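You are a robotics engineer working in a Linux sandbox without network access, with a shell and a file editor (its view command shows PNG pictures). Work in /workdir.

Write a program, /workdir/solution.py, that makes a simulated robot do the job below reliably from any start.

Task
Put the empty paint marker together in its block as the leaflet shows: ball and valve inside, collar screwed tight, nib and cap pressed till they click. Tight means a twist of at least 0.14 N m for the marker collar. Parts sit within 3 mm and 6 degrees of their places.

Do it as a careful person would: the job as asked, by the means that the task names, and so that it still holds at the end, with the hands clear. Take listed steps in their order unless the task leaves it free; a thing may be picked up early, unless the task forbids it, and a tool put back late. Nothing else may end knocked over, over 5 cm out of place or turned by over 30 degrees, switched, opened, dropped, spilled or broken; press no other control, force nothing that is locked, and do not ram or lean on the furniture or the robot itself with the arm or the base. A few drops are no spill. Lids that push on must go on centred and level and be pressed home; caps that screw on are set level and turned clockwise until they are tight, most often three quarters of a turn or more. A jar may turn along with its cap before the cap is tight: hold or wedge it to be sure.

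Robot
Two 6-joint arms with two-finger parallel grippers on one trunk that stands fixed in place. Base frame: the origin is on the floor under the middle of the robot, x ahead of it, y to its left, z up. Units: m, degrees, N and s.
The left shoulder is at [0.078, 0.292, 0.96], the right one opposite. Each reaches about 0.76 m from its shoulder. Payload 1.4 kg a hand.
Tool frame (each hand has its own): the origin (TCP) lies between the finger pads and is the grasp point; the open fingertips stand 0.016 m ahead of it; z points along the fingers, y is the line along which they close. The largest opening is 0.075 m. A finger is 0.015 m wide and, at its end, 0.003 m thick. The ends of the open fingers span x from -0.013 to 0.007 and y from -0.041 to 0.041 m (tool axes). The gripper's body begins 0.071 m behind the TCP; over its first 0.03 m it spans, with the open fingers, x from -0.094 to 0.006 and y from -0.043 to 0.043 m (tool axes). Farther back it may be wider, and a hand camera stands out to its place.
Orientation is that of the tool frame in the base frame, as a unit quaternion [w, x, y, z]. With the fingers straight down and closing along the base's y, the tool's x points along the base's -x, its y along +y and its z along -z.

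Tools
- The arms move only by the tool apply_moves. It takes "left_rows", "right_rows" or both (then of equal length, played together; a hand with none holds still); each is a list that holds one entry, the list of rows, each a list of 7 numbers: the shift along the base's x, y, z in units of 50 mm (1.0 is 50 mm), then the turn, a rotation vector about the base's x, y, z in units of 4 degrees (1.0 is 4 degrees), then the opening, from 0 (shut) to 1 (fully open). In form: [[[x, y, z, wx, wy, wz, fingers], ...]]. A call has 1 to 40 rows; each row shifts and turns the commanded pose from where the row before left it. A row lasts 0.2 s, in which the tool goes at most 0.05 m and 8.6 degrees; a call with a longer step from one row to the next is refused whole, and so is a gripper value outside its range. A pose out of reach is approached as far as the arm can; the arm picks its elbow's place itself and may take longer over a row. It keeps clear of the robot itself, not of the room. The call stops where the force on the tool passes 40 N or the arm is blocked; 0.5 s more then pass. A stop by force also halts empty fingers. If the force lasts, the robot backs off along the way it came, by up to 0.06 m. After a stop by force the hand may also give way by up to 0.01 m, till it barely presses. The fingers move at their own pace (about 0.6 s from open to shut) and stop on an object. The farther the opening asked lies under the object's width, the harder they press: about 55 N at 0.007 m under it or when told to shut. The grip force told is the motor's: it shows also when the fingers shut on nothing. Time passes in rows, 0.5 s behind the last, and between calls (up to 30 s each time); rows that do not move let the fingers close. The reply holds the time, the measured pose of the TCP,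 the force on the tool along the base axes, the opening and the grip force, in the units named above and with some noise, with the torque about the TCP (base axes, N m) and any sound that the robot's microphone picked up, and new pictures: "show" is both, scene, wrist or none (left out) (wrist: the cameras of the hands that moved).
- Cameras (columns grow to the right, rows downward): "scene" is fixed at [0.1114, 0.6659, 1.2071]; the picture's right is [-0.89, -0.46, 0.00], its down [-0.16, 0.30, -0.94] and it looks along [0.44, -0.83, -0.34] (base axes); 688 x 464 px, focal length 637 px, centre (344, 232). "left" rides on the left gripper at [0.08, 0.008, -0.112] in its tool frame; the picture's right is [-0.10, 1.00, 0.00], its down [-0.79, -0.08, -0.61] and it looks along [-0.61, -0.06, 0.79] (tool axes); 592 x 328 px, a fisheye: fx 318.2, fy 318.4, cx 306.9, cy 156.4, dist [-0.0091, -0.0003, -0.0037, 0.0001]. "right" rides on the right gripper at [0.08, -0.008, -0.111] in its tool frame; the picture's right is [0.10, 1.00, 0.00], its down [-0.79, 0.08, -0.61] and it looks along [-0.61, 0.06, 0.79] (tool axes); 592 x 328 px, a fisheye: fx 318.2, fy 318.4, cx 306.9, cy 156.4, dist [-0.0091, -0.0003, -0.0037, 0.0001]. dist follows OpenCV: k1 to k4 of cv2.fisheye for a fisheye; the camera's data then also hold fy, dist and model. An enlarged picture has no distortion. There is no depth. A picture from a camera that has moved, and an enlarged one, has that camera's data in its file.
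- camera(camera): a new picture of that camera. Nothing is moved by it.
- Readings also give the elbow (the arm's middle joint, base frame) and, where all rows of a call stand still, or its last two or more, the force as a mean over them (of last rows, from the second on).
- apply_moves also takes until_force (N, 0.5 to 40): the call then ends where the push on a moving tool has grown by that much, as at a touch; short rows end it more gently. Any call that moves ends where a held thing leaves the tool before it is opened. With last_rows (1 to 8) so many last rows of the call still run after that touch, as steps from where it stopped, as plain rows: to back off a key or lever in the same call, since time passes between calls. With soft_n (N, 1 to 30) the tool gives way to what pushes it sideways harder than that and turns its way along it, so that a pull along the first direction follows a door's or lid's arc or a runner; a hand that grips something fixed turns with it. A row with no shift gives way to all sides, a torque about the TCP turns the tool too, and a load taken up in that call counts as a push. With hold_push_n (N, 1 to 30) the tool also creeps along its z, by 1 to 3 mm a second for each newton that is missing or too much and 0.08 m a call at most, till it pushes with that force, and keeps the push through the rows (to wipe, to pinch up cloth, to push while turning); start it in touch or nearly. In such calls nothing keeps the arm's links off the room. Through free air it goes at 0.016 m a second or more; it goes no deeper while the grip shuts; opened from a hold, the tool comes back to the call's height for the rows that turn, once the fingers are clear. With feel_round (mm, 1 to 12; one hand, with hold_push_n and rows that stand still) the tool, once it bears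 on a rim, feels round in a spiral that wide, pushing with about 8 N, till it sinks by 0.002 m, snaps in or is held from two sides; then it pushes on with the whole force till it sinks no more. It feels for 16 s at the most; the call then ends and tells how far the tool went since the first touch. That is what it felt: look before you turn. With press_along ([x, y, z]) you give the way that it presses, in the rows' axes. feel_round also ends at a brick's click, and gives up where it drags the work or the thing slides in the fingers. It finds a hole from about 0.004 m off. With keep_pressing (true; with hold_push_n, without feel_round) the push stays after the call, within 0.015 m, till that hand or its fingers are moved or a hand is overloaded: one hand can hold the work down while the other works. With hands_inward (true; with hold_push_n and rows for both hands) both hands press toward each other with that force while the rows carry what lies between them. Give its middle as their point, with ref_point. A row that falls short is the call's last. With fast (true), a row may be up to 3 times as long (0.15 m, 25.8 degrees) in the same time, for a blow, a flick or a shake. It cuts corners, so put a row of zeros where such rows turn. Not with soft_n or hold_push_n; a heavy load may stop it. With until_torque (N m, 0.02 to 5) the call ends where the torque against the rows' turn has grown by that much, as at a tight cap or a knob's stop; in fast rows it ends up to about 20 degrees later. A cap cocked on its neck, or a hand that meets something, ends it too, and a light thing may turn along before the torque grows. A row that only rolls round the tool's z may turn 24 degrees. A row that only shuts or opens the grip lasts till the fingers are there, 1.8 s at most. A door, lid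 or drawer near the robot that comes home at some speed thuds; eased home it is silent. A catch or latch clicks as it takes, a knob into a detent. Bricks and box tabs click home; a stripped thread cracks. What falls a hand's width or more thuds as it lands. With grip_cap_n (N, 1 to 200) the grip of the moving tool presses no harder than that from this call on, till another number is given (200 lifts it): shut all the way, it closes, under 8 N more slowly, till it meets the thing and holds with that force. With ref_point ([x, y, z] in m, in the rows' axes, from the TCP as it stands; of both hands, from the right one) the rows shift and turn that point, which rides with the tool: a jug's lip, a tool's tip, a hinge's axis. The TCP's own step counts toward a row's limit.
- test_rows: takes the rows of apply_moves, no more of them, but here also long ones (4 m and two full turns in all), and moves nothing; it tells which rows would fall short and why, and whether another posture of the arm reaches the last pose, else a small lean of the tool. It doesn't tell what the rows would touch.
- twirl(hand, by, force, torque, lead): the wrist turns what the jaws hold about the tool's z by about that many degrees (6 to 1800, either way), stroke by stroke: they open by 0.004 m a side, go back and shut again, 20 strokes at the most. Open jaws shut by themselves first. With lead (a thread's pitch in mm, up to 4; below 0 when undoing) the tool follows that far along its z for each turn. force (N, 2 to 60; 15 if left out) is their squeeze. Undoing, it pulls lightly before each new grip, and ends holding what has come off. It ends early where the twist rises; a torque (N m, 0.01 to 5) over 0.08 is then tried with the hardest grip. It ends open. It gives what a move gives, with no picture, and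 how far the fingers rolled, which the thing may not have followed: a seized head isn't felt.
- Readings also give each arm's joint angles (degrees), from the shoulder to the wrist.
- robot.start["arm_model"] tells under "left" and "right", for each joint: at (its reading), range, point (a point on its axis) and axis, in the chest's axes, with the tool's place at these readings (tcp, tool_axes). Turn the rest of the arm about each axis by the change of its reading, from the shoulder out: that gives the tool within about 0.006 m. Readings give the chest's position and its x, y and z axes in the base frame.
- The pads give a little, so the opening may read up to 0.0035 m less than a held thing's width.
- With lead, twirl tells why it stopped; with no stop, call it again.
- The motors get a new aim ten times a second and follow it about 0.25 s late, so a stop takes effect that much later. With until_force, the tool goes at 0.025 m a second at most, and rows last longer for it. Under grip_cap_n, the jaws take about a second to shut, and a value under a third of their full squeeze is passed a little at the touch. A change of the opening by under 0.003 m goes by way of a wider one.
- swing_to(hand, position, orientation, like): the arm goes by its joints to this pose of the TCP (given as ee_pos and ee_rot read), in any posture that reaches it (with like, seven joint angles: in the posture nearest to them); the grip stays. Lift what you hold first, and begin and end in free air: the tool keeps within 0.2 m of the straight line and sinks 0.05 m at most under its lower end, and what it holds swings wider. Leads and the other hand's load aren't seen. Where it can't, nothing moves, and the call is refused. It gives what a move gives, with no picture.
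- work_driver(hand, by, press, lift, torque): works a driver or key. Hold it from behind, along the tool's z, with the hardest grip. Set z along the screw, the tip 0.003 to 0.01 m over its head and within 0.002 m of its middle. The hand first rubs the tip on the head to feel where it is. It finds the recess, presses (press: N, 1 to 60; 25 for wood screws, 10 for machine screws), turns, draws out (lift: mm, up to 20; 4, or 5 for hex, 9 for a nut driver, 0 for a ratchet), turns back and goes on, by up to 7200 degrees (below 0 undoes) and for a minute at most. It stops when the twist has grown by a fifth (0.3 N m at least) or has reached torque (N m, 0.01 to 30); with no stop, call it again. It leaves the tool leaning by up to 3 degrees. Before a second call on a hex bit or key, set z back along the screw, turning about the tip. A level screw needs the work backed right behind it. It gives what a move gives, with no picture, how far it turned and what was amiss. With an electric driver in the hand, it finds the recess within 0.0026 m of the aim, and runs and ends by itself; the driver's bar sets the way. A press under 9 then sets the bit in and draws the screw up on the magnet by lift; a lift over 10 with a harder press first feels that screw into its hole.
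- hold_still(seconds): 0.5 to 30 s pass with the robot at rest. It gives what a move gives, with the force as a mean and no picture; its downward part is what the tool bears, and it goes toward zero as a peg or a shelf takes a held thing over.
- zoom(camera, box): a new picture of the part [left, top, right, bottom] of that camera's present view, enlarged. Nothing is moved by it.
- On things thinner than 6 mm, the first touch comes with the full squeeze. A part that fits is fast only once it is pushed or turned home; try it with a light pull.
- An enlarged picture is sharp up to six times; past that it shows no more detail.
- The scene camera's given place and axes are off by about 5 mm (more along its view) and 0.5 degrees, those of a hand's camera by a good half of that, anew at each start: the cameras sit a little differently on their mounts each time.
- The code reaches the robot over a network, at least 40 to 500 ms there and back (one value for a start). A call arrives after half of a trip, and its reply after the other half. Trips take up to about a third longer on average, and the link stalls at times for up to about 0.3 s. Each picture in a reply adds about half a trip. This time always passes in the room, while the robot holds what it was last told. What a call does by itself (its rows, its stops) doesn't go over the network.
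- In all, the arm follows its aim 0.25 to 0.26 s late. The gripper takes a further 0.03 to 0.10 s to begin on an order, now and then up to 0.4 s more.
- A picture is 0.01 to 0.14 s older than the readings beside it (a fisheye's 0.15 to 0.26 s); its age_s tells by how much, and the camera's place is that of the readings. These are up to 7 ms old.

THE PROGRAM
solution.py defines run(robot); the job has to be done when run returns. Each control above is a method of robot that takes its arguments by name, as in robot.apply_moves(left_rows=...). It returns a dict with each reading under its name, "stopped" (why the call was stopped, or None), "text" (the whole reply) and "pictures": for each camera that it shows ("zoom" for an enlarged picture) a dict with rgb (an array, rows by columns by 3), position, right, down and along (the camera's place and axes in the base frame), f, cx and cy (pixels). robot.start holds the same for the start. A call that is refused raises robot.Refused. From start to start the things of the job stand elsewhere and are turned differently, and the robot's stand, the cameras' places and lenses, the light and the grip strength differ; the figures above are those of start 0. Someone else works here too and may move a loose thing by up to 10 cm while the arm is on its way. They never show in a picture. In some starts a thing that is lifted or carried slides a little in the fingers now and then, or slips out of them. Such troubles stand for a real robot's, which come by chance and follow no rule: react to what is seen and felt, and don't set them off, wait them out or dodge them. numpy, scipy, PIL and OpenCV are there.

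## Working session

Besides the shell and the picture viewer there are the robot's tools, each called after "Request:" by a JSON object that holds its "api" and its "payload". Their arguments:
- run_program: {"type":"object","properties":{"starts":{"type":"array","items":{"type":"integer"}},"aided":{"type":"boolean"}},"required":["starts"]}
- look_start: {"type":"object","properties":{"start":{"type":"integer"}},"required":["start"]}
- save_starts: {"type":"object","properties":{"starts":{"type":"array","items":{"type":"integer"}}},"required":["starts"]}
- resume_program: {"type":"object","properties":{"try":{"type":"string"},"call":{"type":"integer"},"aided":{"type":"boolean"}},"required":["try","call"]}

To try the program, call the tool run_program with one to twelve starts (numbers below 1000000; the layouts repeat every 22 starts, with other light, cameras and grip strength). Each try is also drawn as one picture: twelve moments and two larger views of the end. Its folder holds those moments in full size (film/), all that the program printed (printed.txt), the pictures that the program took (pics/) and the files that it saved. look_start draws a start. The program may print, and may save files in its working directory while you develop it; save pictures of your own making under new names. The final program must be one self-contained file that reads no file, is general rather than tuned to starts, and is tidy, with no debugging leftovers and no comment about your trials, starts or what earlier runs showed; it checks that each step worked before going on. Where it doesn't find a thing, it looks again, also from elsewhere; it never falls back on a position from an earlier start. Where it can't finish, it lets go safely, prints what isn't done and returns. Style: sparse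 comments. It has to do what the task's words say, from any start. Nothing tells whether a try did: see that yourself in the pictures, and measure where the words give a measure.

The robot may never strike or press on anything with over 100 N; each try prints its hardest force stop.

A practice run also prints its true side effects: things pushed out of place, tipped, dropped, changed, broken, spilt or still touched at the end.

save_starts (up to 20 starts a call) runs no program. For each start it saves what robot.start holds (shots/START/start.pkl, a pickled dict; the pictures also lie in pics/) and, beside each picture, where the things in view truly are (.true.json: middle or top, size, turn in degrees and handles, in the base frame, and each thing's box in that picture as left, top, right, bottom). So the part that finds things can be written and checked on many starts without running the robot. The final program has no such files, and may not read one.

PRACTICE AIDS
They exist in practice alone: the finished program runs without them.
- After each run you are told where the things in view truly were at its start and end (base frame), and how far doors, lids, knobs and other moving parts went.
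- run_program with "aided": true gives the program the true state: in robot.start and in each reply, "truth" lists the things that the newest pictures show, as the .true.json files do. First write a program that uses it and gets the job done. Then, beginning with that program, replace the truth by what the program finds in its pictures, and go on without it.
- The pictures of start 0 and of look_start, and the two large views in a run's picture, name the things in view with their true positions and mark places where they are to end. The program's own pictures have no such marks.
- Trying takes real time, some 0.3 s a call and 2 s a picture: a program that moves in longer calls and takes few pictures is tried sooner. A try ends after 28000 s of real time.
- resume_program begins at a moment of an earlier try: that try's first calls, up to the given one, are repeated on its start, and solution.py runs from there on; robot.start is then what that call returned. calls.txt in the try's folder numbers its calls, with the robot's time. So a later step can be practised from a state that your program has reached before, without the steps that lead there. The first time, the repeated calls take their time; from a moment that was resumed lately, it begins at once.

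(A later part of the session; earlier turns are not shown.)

```bash
cd /workdir && ls dev/*.py | head -80 && cat dev/build.sh && cat dev/main.py && cat dev/dbg.py && cat dev/e15.py && wc -l dev/{kin,vis,shapes,find,parts,arm,bench,survey,plan,job}.py
```

```text
dev/a1.py
dev/a2.py
dev/a3.py
dev/a4.py
dev/a5.py
dev/a6.py
dev/a7.py
dev/arm.py
dev/b1.py
dev/b2.py
dev/b3.py
dev/b4.py
dev/b5.py
dev/b6.py
dev/b7.py
dev/bench.py
dev/dbg.py
dev/dv.py
dev/e1.py
dev/e10.py
dev/e11.py
dev/e12.py
dev/e13.py
dev/e14.py
dev/e15.py
dev/e16.py
dev/e2.py
dev/e3.py
dev/e4.py
dev/e5.py
dev/e6.py
dev/e7.py
dev/e8.py
dev/e9.py
dev/ed.py
dev/find.py
dev/home.py
dev/job.py
dev/kin.py
dev/low.py
dev/main.py
dev/mont.py
dev/parts.py
dev/plan.py
dev/replay.py
dev/sent.py
dev/shapes.py
dev/show.py
dev/survey.py
dev/t1.py
dev/t10.py
dev/t11.py
dev/t12.py
dev/t13.py
dev/t14.py
dev/t15.py
dev/t16.py
dev/t17.py
dev/t18.py
dev/t19.py
dev/t2.py
dev/t20.py
dev/t21.py
dev/t22.py
dev/t23.py
dev/t24.py
dev/t3.py
dev/t4.py
dev/t5.py
dev/t6.py
dev/t7.py
dev/t8.py
dev/t9.py
dev/vis.py
#!/bin/bash
cd /workdir; cat dev/{kin,vis,shapes,find,parts,arm,bench,survey,plan,job,dbg,$1}.py > solution.py


def run(robot):
    job = Job(robot)
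    steps = ['put the ball in', 'put the valve in', 'screw the collar on tight', 'press the nib in', 'press the cap on']
    for i, part in enumerate(PARTS):
        if not job.persist(functools.partial(job.install, part)):
            print('Not done:', ', '.join(steps[i:]))
            return
    print('The marker is put together.' if job.persist(job.recover) else 'Not done: bring the hands clear')

import pickle,time
np.set_printoptions(precision=2,suppress=True,linewidth=200)
LOG=open('log.txt','w')
def say(*a): print(*a,file=LOG,flush=True)
def trace(kind,*a):
    if kind=='sent' and (x:=[l for l in a[1]['text'].split('\n') if not l.startswith(('left_','right_','chest','clock','stops so far','left joints','right joints','head pan'))]): say('REPLY',a[1]['clock'],x)
    if kind=='registered': say('reg',a[0] and a[0].name,a[2].support,a[2].counts,a[2].x*1000)
    if kind=='settled' and a[1]>5: say('settled',a[1],a[2]*1000)
N=[0]; SENT=[]
def draw(view,bodies,col=(0,255,0)):
    im=(255*(view.rgb/255.)**.7).astype(np.uint8)
    for s,T in bodies:
        for u in view.outline(s,T,bodies,6)[1]: cv2.circle(im,tuple(np.round(u).astype(int)),1,col,-1)
    return im
_trace=trace
def trace(kind,*a):
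    if kind=='registered' and a[2].support[0]>.6 and np.abs(a[2].x[:3]).max()<.0015: return
    _trace(kind,*a)
    if kind=='sent': SENT.append((a[0].name,a[0].q,a[0].aim,a[0].force,a[0].torque,a[0].kin.jacobian(a[0].q)[1]))
    if kind=='note': say(*a)
    if kind=='trouble':
        import traceback; say('TROUBLE',a[0],[f.name for f in traceback.extract_tb(a[0].__traceback__)])
    if kind=='fitted':
        tag,views,shape,T0,T,fit=a; N[0]+=1
        say('fit',N[0],tag,gap(T0,T)*[1e3,1e3,1e3,57,57,57],fit.support,fit.counts)
        cv2.imwrite(f'f{N[0]:03d}_{tag}.jpg',np.hstack([cv2.resize(draw(v,[(shape,T)]),(592,592))[::-1,::-1,::-1] for v in views]))
def from_truth(b,robot):
    TR={t['name']:t for t in robot.start['truth']}; B=TR['marker filling board']
    W=b.board@inv(level(*B['centre'][:2],.758,B['yaw']*DEG))
    for p in PARTS:
        t=[t for n,t in TR.items() if n.endswith(p.name)][0]
        b.places[p]=W@level(*t['centre'][:2],t['foot_top_z'][0],t['yaw']*DEG)
class Counter:
    def __init__(s,r,n=0): s.r=r; s.n=n; s.start=r.start; s.Refused=r.Refused; s.seen={}
    def __getattr__(s,k):
        def f(**kw):
            s.n+=1; out=getattr(s.r,k)(**kw); s.last=out
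            if 'truth' in out: s.truth={t['name'].split()[-1]:t for t in out['truth']}; [s.seen.setdefault(k,[]).append(t) for k,t in s.truth.items()]
            return out
        return f
def _named(robot): return dict(robot=robot,**{k:v for k,v in globals().items() if isinstance(v,(Part,Shape,type)) and k[0].isupper() and getattr(v,'__module__',__name__)==__name__})
def checkpoint(name,robot,obj):
    ids={id(v):k for k,v in _named(robot).items()}
    class P(pickle.Pickler):
        def persistent_id(s,o): return ids.get(id(o))
    with open(f'ck_{name}.pkl','wb') as f: P(f).dump((robot.n,obj))
    say('CHECKPOINT',name,robot.n)
def restore(path,robot):
    names=_named(robot)
    class U(pickle.Unpickler):
        def persistent_load(s,k): return names[k]
    n,obj=U(open(path,'rb')).load()
    if robot: robot.n=n
    b=obj.bench if hasattr(obj,'bench') else obj[0] if isinstance(obj,tuple) else obj
    for a in b.arms: a.__dict__.update({'eye':8 if a.name=='left' else -8,'in_step':True,'shunned':[],**a.__dict__})
    return obj
def true(robot,*names):
    robot.zoom(camera='scene',box=[0,0,688,464])
    return {n:[robot.truth[n][k] for k in ('centre','yaw','tilt')] for n in names if n in robot.truth}
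import glob
RESUME=None
def run(robot):
    robot=Counter(robot); first=0
    if RESUME: J=restore(glob.glob('/workdir/runs/%s/ck_%s.pkl'%RESUME)[0],robot); first=int(RESUME[1][0])
    else: J=Job(robot)
    count=collections.Counter()
    def hook(name):
        f=getattr(Job,name)
        def g(self,*a):
            key=f'{i}{name[:3]}'; count[key]+=1
            checkpoint(key+str(count[key]),robot,self); return f(self,*a)
        setattr(Job,name,g)
    for n in ('install','screw','press'): hook(n)
    try:
        for i,part in list(enumerate(PARTS))[first:]:
            if RESUME and i==first and RESUME[1][1:4]!='ins' and J.attempt(J.screw if i==2 else functools.partial(J.press,part)): continue
            say('####',part.name,'cpu',int(time.process_time()))
            if not J.persist(functools.partial(J.install,part)): say('FAILED',part.name); print('FAILED',part.name); break
        else: say('DONE',J.persist(J.recover))
    except Exception:
        import traceback; say('CRASH',traceback.format_exc()); print('CRASH')
    pickle.dump(SENT,open('sent.pkl','wb'))
   133 dev/kin.py
   220 dev/vis.py
    84 dev/shapes.py
    96 dev/find.py
   191 dev/parts.py
   254 dev/arm.py
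   285 dev/bench.py
   171 dev/survey.py
   222 dev/plan.py
   501 dev/job.py
  2157 total
```

```bash
cd /workdir && cat dev/job.py
```

```text
# ---------------------------------------------------------------- measuring at the marker

class Gauge:
    def __init__(self, bench):
        self.bench, self.tight = bench, False

    def watch(self, eyes, height):
        """Pictures of the marker at that height, each fitted to the barrel, whose lean is brought up to date."""
        bench, views = self.bench, []
        for eye in eyes:
            known = bench.look(eye).known if eye else bench.scene_known
            views.append(bench.look(eye, apply(bench.barrel, height * UP), 0.055))
            views[-1].known |= known
        rigid = [(BARREL, np.eye(4))] + [(COLLAR.shape, frame(None, COLLAR.seat * UP))] * self.tight
        others = bench.bodies() + [(arm.load[0].shape, arm.pose() @ arm.load[1]) for arm in bench.arms if arm.load]
        placed = [view for view in views if view.known]
        start, play = bench.board, [0.0002, 0.0002, 1e-5]
        if not placed:
            start, play = shifted(start, gap(start, bench.barrel)[:3] * [1, 1, 0]), [0.002, 0.002, 1e-5]
        terms = [(view, shape, lambda x, T=T: nudge(start, x) @ T) for view in placed or views for shape, T in rigid]
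        fit = fit_edges(terms, play + [0.008, 0.008, 1e-4], 0.005, others, 3)
        bench.barrel = nudge(start, fit.x)
        trace('note', 'watch', fit.x * 1000, fit.support, [v.known for v in views])
        for view in views:
            terms = [(view, shape, lambda x, T=T: shifted(bench.barrel, x) @ T) for shape, T in rigid]
            doubt = 0.0004 if view.known else 0.0015
            fit = fit_edges(terms, [doubt] * 3, 3.75 * doubt, others)
            view.pose = shifted(view.pose, -fit.x)
            trace('note', 'unplaced', mean_support(fit), fit.counts, fit.x * 1000) if not view.known else 0
            view.known |= mean_support(fit) > 0.65 and fit.counts.sum() > 80 if placed else mean_support(fit) > 0.45
        return [view for view in views if view.known] or views

    def best_fit(self, views, part, starts, prior, least):
        """The part's pose from the first start that fits well, else from the best. None if none fits."""
        best, bodies = (0.0, None), self.bench.bodies()
        for i, start in enumerate([starts[0], *starts]):
            reaches = (0.005, 0.002, 0.001) if i else (0.0015, 0.001)
            T, fit = refine(views, part.shape, start, prior, reaches, bodies, 3.0 if part is BALL else 7.0)
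            best = max(best, (mean_support(fit), T, fit), key=lambda b: b[0])
            if i and best[0] > 0.65:
                break
        trace('fitted', part.name, views, part.shape, starts[0], best[1], best[2]) if best[0] else 0
        return best[1] if best[0] > least else None

    def held(self, arm):
        """Measures how a part sits in the fingers over the marker."""
        part, hold = arm.load
        eyes, tips = (arm, arm.mate, None), (0, 10, -10, 22, -22)
        prior = [0.003] * 3 + [0.1, 0.1, 0.1 if part is NIB else 1e-4]
        if part is BALL:
            eyes, tips, prior = [arm], [0], [0.0003, 0.0003, 0.001] + [1e-4] * 3
        views = self.watch(eyes, (arm.pose() @ hold)[2, 3] - self.bench.barrel[2, 3] + part.length / 4)
        if not views[0].known:
            raise Trouble('the marker is not seen in its place')
        pads = arm.pose() @ frame(None, TIPS)
        starts = [nudge(pads, np.r_[-sag * UP, tip * DEG * pads[:3, 1]]) @ frame(None, -np.array(TIPS)) @ hold
                  for sag in (0, 0.004, -0.004) for tip in tips]
        T = self.best_fit(views, part, starts, prior, 0.42)
        if T is None:
            raise Trouble(f'the {part.name} is not seen in the fingers')
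        arm.load = part, inv(arm.pose()) @ T

    def seated(self, part, eyes, heights, least=0.42):
        """How far above its seat a part sits in the marker, looked for at these heights. None if it is not there."""
        bench = self.bench
        seat = inv(bench.barrel) @ bench.base(part) @ frame(None, part.seat * UP)
        views = self.watch(eyes, seat[2, 3] + heights[0] + 0.02)
        starts = [bench.barrel @ shifted(seat, height * UP) for height in heights]
        T = self.best_fit(views, part, starts, [0.0003, 0.0003, 0.003, 0.02, 0.02, 1e-4], least)
        if T is None:
            return None
        bench.fitted[part] = inv(bench.barrel) @ T
        trace('note', 'seated', part.name, (bench.fitted[part][2, 3] - seat[2, 3]) * 1000, bench.fitted[part][:2, 2:].ravel() * 1000)
        return bench.fitted[part][2, 3] - seat[2, 3]

    def follow_collar(self, arm, turned):
        """Follows the marker by its collar as the turning hand sees it. Returns how far the collar has yet to sink."""
        bench = self.bench
        before = bench.barrel @ bench.fitted[COLLAR]
        view = bench.picture(arm, apply(before, COLLAR.middle), 0.055)
        starts = [shifted(before, d) for d in (np.zeros(3), *BEADS * 0.005)]
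        T = self.best_fit([view], COLLAR, starts, [0.003, 0.003, 0.001 if turned else 0.003, 0.01, 0.01, 1e-4], 0.5)
        if T is None:
            raise Trouble('the collar is not seen by the turning hand')
        height = bench.fitted[COLLAR][2, 3] + turned * gap(before, T)[2]
        bench.fitted[COLLAR] = frame(None, height * UP)
        bench.barrel = T @ frame(None, -height * UP)
        trace('note', 'followed', (height - COLLAR.seat) * 1000, gap(bench.board, T) * 1000)
        return height - COLLAR.seat

    def face(self, height, distance, pitch):
        """Yields the hands that can look at the marker like that, the nearer first, each once it is there."""
        bench = self.bench
        spot = apply(bench.barrel, height * UP)
        for arm in sorted(bench.arms, key=lambda a: math.dist(a.kin.point[0], spot)):
            bench.park(arm.mate)
            if bench.go_look(arm, spot, distance, pitch * DEG, None, bench.bodies([BOARD, BARREL, *bench.fitted])):
                yield arm

    def onlookers(self):
        return [*itertools.islice(self.face(0.11, 0.24, 55), 1), None]

    def ball(self, arm):
        """Tells whether the ball is seen at the bottom of the barrel."""
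        bench = self.bench
        seat = shifted(bench.barrel, BALL.seat * UP)
        bench.look(arm)
        view = bench.look(arm, seat[:3, 3], 0.035)
        fits = [refine([view], BALL.shape, shifted(seat, d), [0.002] * 3 + [1e-4] * 3, (0.003, 0.001), step=4.0)[1]
                for d in lattice(0.004, 0.004)]
        trace('note', 'peek', max(map(mean_support, fits)))
        return max(map(mean_support, fits)) > 0.5

    def slot(self, arm):
        """Finds how the collar's slot is turned. Tells whether it was seen."""
        bench = self.bench
        self.watch([arm], 0.11)
        view = bench.picture(arm, apply(bench.base(NIB), NIB.entry * UP), 0.025)
        disc = np.vstack([circle(r, 45, 72) for r in np.arange(5, 10.1, 0.5)]) * MM
        tone = view.sample(view.soft, view.project(apply(bench.base(NIB), disc)))
        odd = np.minimum(np.abs(np.log((tone + 4) / (np.median(tone[-72:], 0) + 4))).mean(1), 0.4)
        score, yaw = max((np.corrcoef(odd, (np.abs(disc @ rot(yaw * UP))[:, :2] < [0.0079, 0.0054]).all(1))[0, 1], yaw)
                         for yaw in np.arange(0, 180, 2) * DEG)
        T = refine([view], SLOT, bench.base(NIB) @ level(0, 0, 0, yaw), [0.0003] * 3 + [1e-3, 1e-3, 0.1], (0.001,), step=4.0)[0]
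        trace('note', 'slot', score, bearing(T[:3, 0]) / DEG)
        if score > 0.6:
            bench.fitted[COLLAR] = level(0, 0, COLLAR.seat, bearing((inv(bench.barrel) @ T)[:3, 0]))
        return score > 0.6


# ---------------------------------------------------------------- the job

class Job:
    def __init__(self, robot):
        self.robot, self.bench = robot, Bench(robot)
        self.scout, self.planner, self.gauge = Scout(self.bench), Planner(self.bench), Gauge(self.bench)
        self.origin, self.handled = None, set()

    def heard(self, sound):
        return any(sound in arm.heard for arm in self.bench.arms)

    def recheck(self, arm, part):
        bench = self.bench
        bench.look(arm)
        view = bench.look(arm, apply(bench.places[part], part.middle), 0.042)
        if view.sees(apply(bench.places[part], part.shape.points), bench.bodies([part, BOARD])).mean() < 0.3:
            return
        T, support = rest_fit([view], part, bench.places[part], bench.bodies())
        trace('fitted', 'recheck', [view], part.shape, bench.places[part], T, Fit(0, 0, support, 0))
        if support < 0.42:
            raise Trouble(f'the {part.name} is no longer where it was')
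        bench.places[part] = T

    def pick(self, part, grasp):
        bench, arm = self.bench, grasp.arm
        trace('note', 'pick', part.name, arm.name, grasp.hold[2], grasp[2:])
        bench.park(arm.mate)
        bench.go(arm, shifted(bench.places[part] @ grasp.hold, grasp.away), grasp.gape)
        self.recheck(arm, part)
        arm.exit = grasp.gape, grasp.away
        arm.glide(shifted(bench.places[part] @ grasp.hold, 0.25 * grasp.away))
        self.recheck(arm, part)
        T = bench.places[part] @ grasp.hold
        arm.glide(T, 0.003, free=False)
        arm.settle(T, (0, 0, 0.012), 0.0008, 0.0008)
        arm.grip(0.0, 12)
        if not 0.7 * grasp.width - 0.001 < arm.opening < grasp.width + 0.005:
            raise Trouble(f'the fingers missed the {part.name}')
        arm.grip(0.0, 15 if part is BALL else 35)
        trace('note', 'gripped', part.name, arm.opening, arm.squeeze)
        self.handled.add(part)
        arm.heard = arm.mate.heard = ''
        self.origin = bench.places.pop(part), grasp
        arm.load = part, inv(arm.pose()) @ self.origin[0]
        arm.glide(shifted(arm.pose(), 0.1 * grasp.away + 0.01 * UP), 0.004)
        arm.glide(shifted(T, grasp.away))
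        arm.exit = None

    def set_down(self, place, grasp):
        bench, arm = self.bench, grasp.arm
        part, hold = arm.load
        T = place @ grasp.hold
        T = shifted(T, max(0.0, apply(place, part.shape.points)[:, 2].min() - apply(T @ hold, part.shape.points)[:, 2].min()) * UP)
        if arm.exit:
            arm.glide(shifted(arm.pose(), arm.exit[1]))
            arm.exit = None
        bench.park(arm.mate)
        bench.go(arm, shifted(T, grasp.away))
        bench.look(arm)
        arm.exit = grasp.gape, grasp.away
        arm.glide(shifted(T, 0.1 * grasp.away + 0.008 * UP))
        arm.glide(shifted(T, -0.0005 * UP), 0.002, free=False)
        bench.places[part] = place
        arm.withdraw()

    def perched(self, part):
        return part in self.bench.places and self.bench.places[part][2, 3] > self.bench.board[2, 3] + 0.07

    def fetch(self, part):
        """Picks a part up so that it can be put in, by way of a better place if need be. Returns the arm."""
        bench, planner = self.bench, self.planner
        for patience in (7, 12, math.inf):
            perched = self.perched(part)
            T = bench.places[part] if perched else self.scout.locate(part)
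            onward = planner.deliverable(part, T)
            cost, grasp = planner.choose(part, T, onward)
            trace('note', 'cost', cost)
            detour = cost > patience and not perched and planner.detour(part, T, onward)
            if not detour:
                break
            self.pick(part, detour[0])
            self.set_down(*detour[1:])
        if grasp is None:
            raise Trouble(f'found no way to pick up the {part.name}')
        self.pick(part, grasp)
        return grasp.arm

    def bring(self, arm, part):
        """Carries a part over the marker and has the other hand watch. Returns the tool's pose by the part's height."""
        bench, watcher = self.bench, arm.mate
        goal = self.planner.delivery(arm, part, inv(arm.load[1]), bench.obstacles(arm, [BARREL, *bench.fitted], False))[1]
        if goal is None:
            raise Trouble(f'the {part.name} cannot be brought over the marker')
        goal = inv(bench.base(part)) @ goal

        def above(height, aside=(0, 0)):
            T = bench.base(part) @ shifted(goal, (*aside, height)) @ inv(arm.load[1])
            if arm.reach(T, 0.0) is None:
                raise Trouble(f'the {part.name} has turned too far in the fingers')
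            return T
        bench.go(arm, above(part.hover + 0.018))
        if part is not BALL:
            spot = apply(bench.base(part), (part.entry - 0.02) * UP)
            own = bearing(spot - apply(arm.pose(), arm.mount[:3, 3]))
            side = min((own + 90 * DEG, own - 90 * DEG), key=lambda a: abs(wrap(a - bearing(spot - watcher.kin.point[0]))))
            hands = [(hand_shape(round(arm.opening / MM)), shifted(above(0), -drop * UP)) for drop in (0.01, 0.025)]
            bench.go_look(watcher, spot, 0.24, 60 * DEG, side, bench.bodies([BARREL, *bench.fitted]) + hands)
        return above

    def foot(self, arm):
        """Where the held part's foot is, from the place at which it enters."""
        part, hold = arm.load
        return (inv(self.bench.base(part)) @ arm.pose() @ hold)[:3, 3] - part.entry * UP

    def entered(self, arm, depth=0.0035):
        foot = self.foot(arm)
        return foot[2] < -depth and np.linalg.norm(foot[:2]) < 0.008

    def centre(self, arm, above, aside=(0, 0)):
        part, hold = arm.load
        arm.settle(above(0.0018, aside), hold[:3, 3], 0.6 * part.leeway, 1.2 * part.leeway, lambda: self.entered(arm))

    def aim(self, arm, above):
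        """Keeps the held part just over its opening, till the cameras see it centred there."""
        part = arm.load[0]
        for tries in range(5):
            self.centre(arm, above)
            if self.entered(arm):
                return
            self.gauge.held(arm)
            trace('note', 'aimed', self.foot(arm) * 1000)
            if np.linalg.norm(self.foot(arm)[:2]) < part.leeway + 0.0004 * tries:
                return
        raise Trouble(f'the {part.name} could not be centred')

    def pass_nib(self, arm, above):
        """Brings the cap's mouth down past the tip of the nib."""
        tip = NIB.seat + NIB.length - CAP.entry
        for _ in range(5):
            arm.settle(above(tip + 0.004), arm.load[1][:3, 3], 0.001, 0.002)
            arm.nod(tip - 0.008 - self.foot(arm)[2])
            trace('note', 'pass', self.foot(arm) * 1000)
            if self.foot(arm)[2] < tip - 0.004:
                return
            arm.nod(tip + 0.006 - self.foot(arm)[2])
            self.gauge.held(arm)
        raise Trouble('the cap catches on the nib')

    def enter(self, arm, above):
        """Dips the held part, lifting it and trying a little aside wherever it catches, till it sinks in."""
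        for dips in range(18):
            if dips % 3:
                self.centre(arm, above, 0.0003 * math.sqrt(dips - 1) * np.array([math.cos(2.4 * dips), math.sin(2.4 * dips)]))
            else:
                self.aim(arm, above)
            for _ in range(2):
                if not self.entered(arm):
                    arm.nod(-0.005 - self.foot(arm)[2])
            trace('note', 'dip', self.foot(arm) * 1000, arm.force)
            if self.entered(arm):
                return
            arm.nod(0.0018 - self.foot(arm)[2])
        raise Trouble(f'the {arm.load[0].name} catches on the rim')

    def lower(self, arm, above):
        """Lets the part that has entered down in short steps, as far as it goes easily."""
        depth, heights = arm.load[0].depth, [1.0] * 3 + [self.foot(arm)[2]]
        while 0.001 - depth < heights[-1] < heights[-4] - 0.001:
            arm.glide(above(max(heights[-1] - 0.004, -depth - 0.001)), 0.001, free=False)
            heights.append(self.foot(arm)[2])
            trace('note', 'lower', self.foot(arm) * 1000, arm.force)

    def release(self, arm):
        """Lets a part go over the marker, where it counts as an obstacle till it has been looked for."""
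        part, hold = arm.load
        self.bench.fitted[part] = inv(self.bench.barrel) @ arm.pose() @ hold
        arm.withdraw()

    def confirm(self, part, eyes):
        """Looks whether a part that has left the fingers is in the marker. One that sticks out is noted as loose."""
        bench, gauge = self.bench, self.gauge
        if part is BALL:
            inside = next(map(gauge.ball, gauge.face(0.008, 0.25, 0)), part in bench.fitted and self.heard('thud'))
            bench.fitted[part], height = frame(None, part.seat * UP), 0.0 if inside else None
        else:
            heights = [0.007 * (part is COLLAR), *np.arange(0, part.entry - part.seat + 0.003, 0.005)]
            height = gauge.seated(part, eyes or gauge.onlookers(), heights, 0.5)
        if height is not None or self.perched(part):
            bench.places.pop(part, None)
        if height is None:
            bench.fitted.pop(part, None)
        elif height > part.rest:
            bench.places[part] = bench.barrel @ bench.fitted.pop(part)
        return part in bench.fitted

    def put_in(self, part):
        gauge = self.gauge
        if part is NIB and not self.perched(part) and not any(map(gauge.slot, gauge.face(0.136, 0.21, 25))):
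            raise Trouble('the slot in the collar is not seen')
        arm = self.fetch(part)
        above = self.bring(arm, part)
        arm.glide(above(part.hover), 0.004)
        gauge.held(arm)
        arm.exit = arm.opening + 0.012, 0.03 * UP
        if part is CAP:
            self.pass_nib(arm, above)
        arm.glide(above(0.003), 0.002)
        if part is BALL:
            self.aim(arm, above)
        else:
            self.enter(arm, above)
            self.lower(arm, above)
        self.release(arm)
        if not self.confirm(part, (arm, arm.mate, None)):
            raise Trouble(f'the {part.name} did not go in')

    def height(self, part, eyes, guesses):
        """How far above its seat a part in the marker is."""
        height = self.gauge.seated(part, eyes, guesses)
        if height is None:
            raise Trouble(f'the {part.name} is not seen in the marker')
        return height

    def hold_barrel(self, arm, grip):
        bench = self.bench
        back = -0.035 * (bench.barrel @ grip)[:3, 2]
        bench.go(arm, shifted(bench.barrel @ grip, back), 0.042)
        arm.exit = 0.042, back
        for share in (0.4, 0):
            bench.look(arm)
            arm.glide(shifted(bench.barrel @ grip, share * back), 0.004)
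        arm.settle(bench.barrel @ grip, TIPS, 0.0007, 0.003)
        arm.grip(0.0, 55)
        if abs(arm.opening - 0.025) > 0.005:
            raise Trouble('the fingers missed the barrel')

    def hold_collar(self, arm, force):
        arm.grip(0.0, force)
        trace('note', 'collar grip', arm.opening * 1000)
        if abs(arm.opening - 0.022) > 0.005:
            raise Trouble('the fingers missed the collar')

    def tighten(self, arm, arc, yaw, last, idle):
        """Turns on in short steps with a firm grip, till the stroke ends or the twist is enough. Tells whether it is tight."""
        self.hold_collar(arm, 42)
        twist = firm = 0.0
        while yaw > last + 2 * DEG:
            step = min((8 if twist < 0.1 else 3) * DEG, yaw - last)
            arm.sweep(arc(yaw, yaw - step, 4.1 * DEG), rest=False)
            yaw -= step
            twist = arm.torque[2] - np.interp(yaw, *np.transpose(idle or [(0, 0.1)]))
            firm = firm + step if twist > 0.17 else 0.0
            trace('note', 'twist', twist, arm.mate.torque[2])
            if twist > 0.28 or firm > 20 * DEG:
                return True
        return False

    def screw(self):
        """Runs the collar down with a light grip, then tightens it by the measured twist."""
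        bench, gauge = self.bench, self.gauge
        self.scout.review()
        holder, grip, turner, tilt, first, last = self.planner.twist()
        self.hold_barrel(holder, grip)

        def stance(yaw):
            return bench.barrel @ holding(TURN_AT, yaw, tilt, TIPS)

        def arc(a, b, step=7 * DEG):
            return [stance(yaw) for yaw in np.linspace(a, b, int(abs(b - a) / step) + 2)[1:]]
        bench.go(turner, shifted(stance(first), 0.03 * UP), TURN_GAPE)
        bench.look(turner)
        idle, tight, left = [], False, gauge.follow_collar(turner, False) / LEAD
        turner.exit = TURN_GAPE, 0.03 * UP
        turner.glide(stance(first))
        for _ in range(int(5 * 2 * math.pi / (first - last))):
            turner.settle(stance(first), TIPS, 0.001, 0.0025)
            if left < first - last + 50 * DEG:
                tight = self.tighten(turner, arc, first, last, idle)
            elif idle:
                self.hold_collar(turner, 14)
                turner.sweep(arc(first, last), rest=False)
                left *= turner.torque[2] - idle[0][1] < 0.09
                trace('note', 'end', turner.torque[2])
            else:
                self.hold_collar(turner, 14)
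                for end in np.arange(first, last + 0.01, -10 * DEG) - 10 * DEG:
                    turner.sweep(arc(end + 10 * DEG, end), rest=False)
                    idle.insert(0, (end, min(turner.torque[2], 0.12)))
                trace('note', 'idle', np.array(idle)[:, 1])
            turner.relax(TURN_GAPE)
            if tight:
                break
            turner.sweep(arc(last, first))
            left = min(left - (first - last), gauge.follow_collar(turner, True) / LEAD)
        turner.withdraw()
        holder.withdraw()
        self.scout.review()
        if self.height(COLLAR, gauge.onlookers(), [0.0, 0.004, 0.008]) > 0.0012 or not tight:
            raise Trouble('the collar has not run down its thread')
        bench.fitted[COLLAR], gauge.tight = frame(None, COLLAR.seat * UP), True

    def press(self, part):
        """Presses a part down, harder step by step, till it clicks."""
        bench = self.bench
        if self.heard('snap'):
            return
        grasp = self.planner.pressing(part)
        if grasp is None:
            raise Trouble(f'found no way to press the {part.name}')
        arm = grasp.arm
        bench.park(*bench.arms)
        bench.go(arm, shifted(bench.barrel @ bench.fitted[part] @ grasp.hold, grasp.away), grasp.gape)
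        self.height(part, [arm, None], [0.001, 0.006])
        T = bench.barrel @ bench.fitted[part]
        arm.exit = grasp.gape, grasp.away
        arm.glide(T @ grasp.hold, 0.004)
        arm.settle(T @ grasp.hold, PINCHES[0][0], 0.0008, 0.001)
        arm.grip(0.0, 200)
        q = arm.q + arm.lead(0)
        push = arm.effort(arm.q, T[:3, 3])
        for force in range(2, 25, 2):
            arm.send([q + push * force] * 3)
            trace('note', 'press', force, arm.force)
            if self.heard('snap'):
                break
        arm.send([q + push * 2] * 2)
        arm.withdraw()
        self.height(part, [arm, None], [0.0, 0.005])
        if not self.heard('snap'):
            raise Trouble(f'the {part.name} did not click')

    def install(self, part):
        self.scout.review()
        if part not in self.handled or not self.confirm(part, None):
            self.put_in(part)
        if part is COLLAR:
            self.screw()
        elif part.base:
            self.press(part)

    def recover(self):
        """Sets down what is held, unless it is in the marker already, lets go and brings both arms clear."""
        for arm in sorted(self.bench.arms, key=lambda a: -a.pose()[2, 3]):
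            if arm.load:
                arm.grip(0.0)
                # The collar and the cap may have taken hold, and would then lift the barrel out.
                inside = self.entered(arm, -0.007) if arm.load[0] in (COLLAR, CAP) else self.entered(arm)
                if inside:
                    self.release(arm)
                elif arm.opening > 0.004:
                    self.set_down(*self.origin)
            arm.withdraw()
        self.bench.park(*self.bench.arms)

    def attempt(self, action):
        try:
            action()
        except (Trouble, self.robot.Refused) as trouble:
            print(trouble)
            trace('trouble', trouble)
            return False
        return True

    def persist(self, action, tries=6):
        for _ in range(tries):
            if self.attempt(action):
                return True
            any(self.attempt(self.recover) for _ in range(3))
        return False
```

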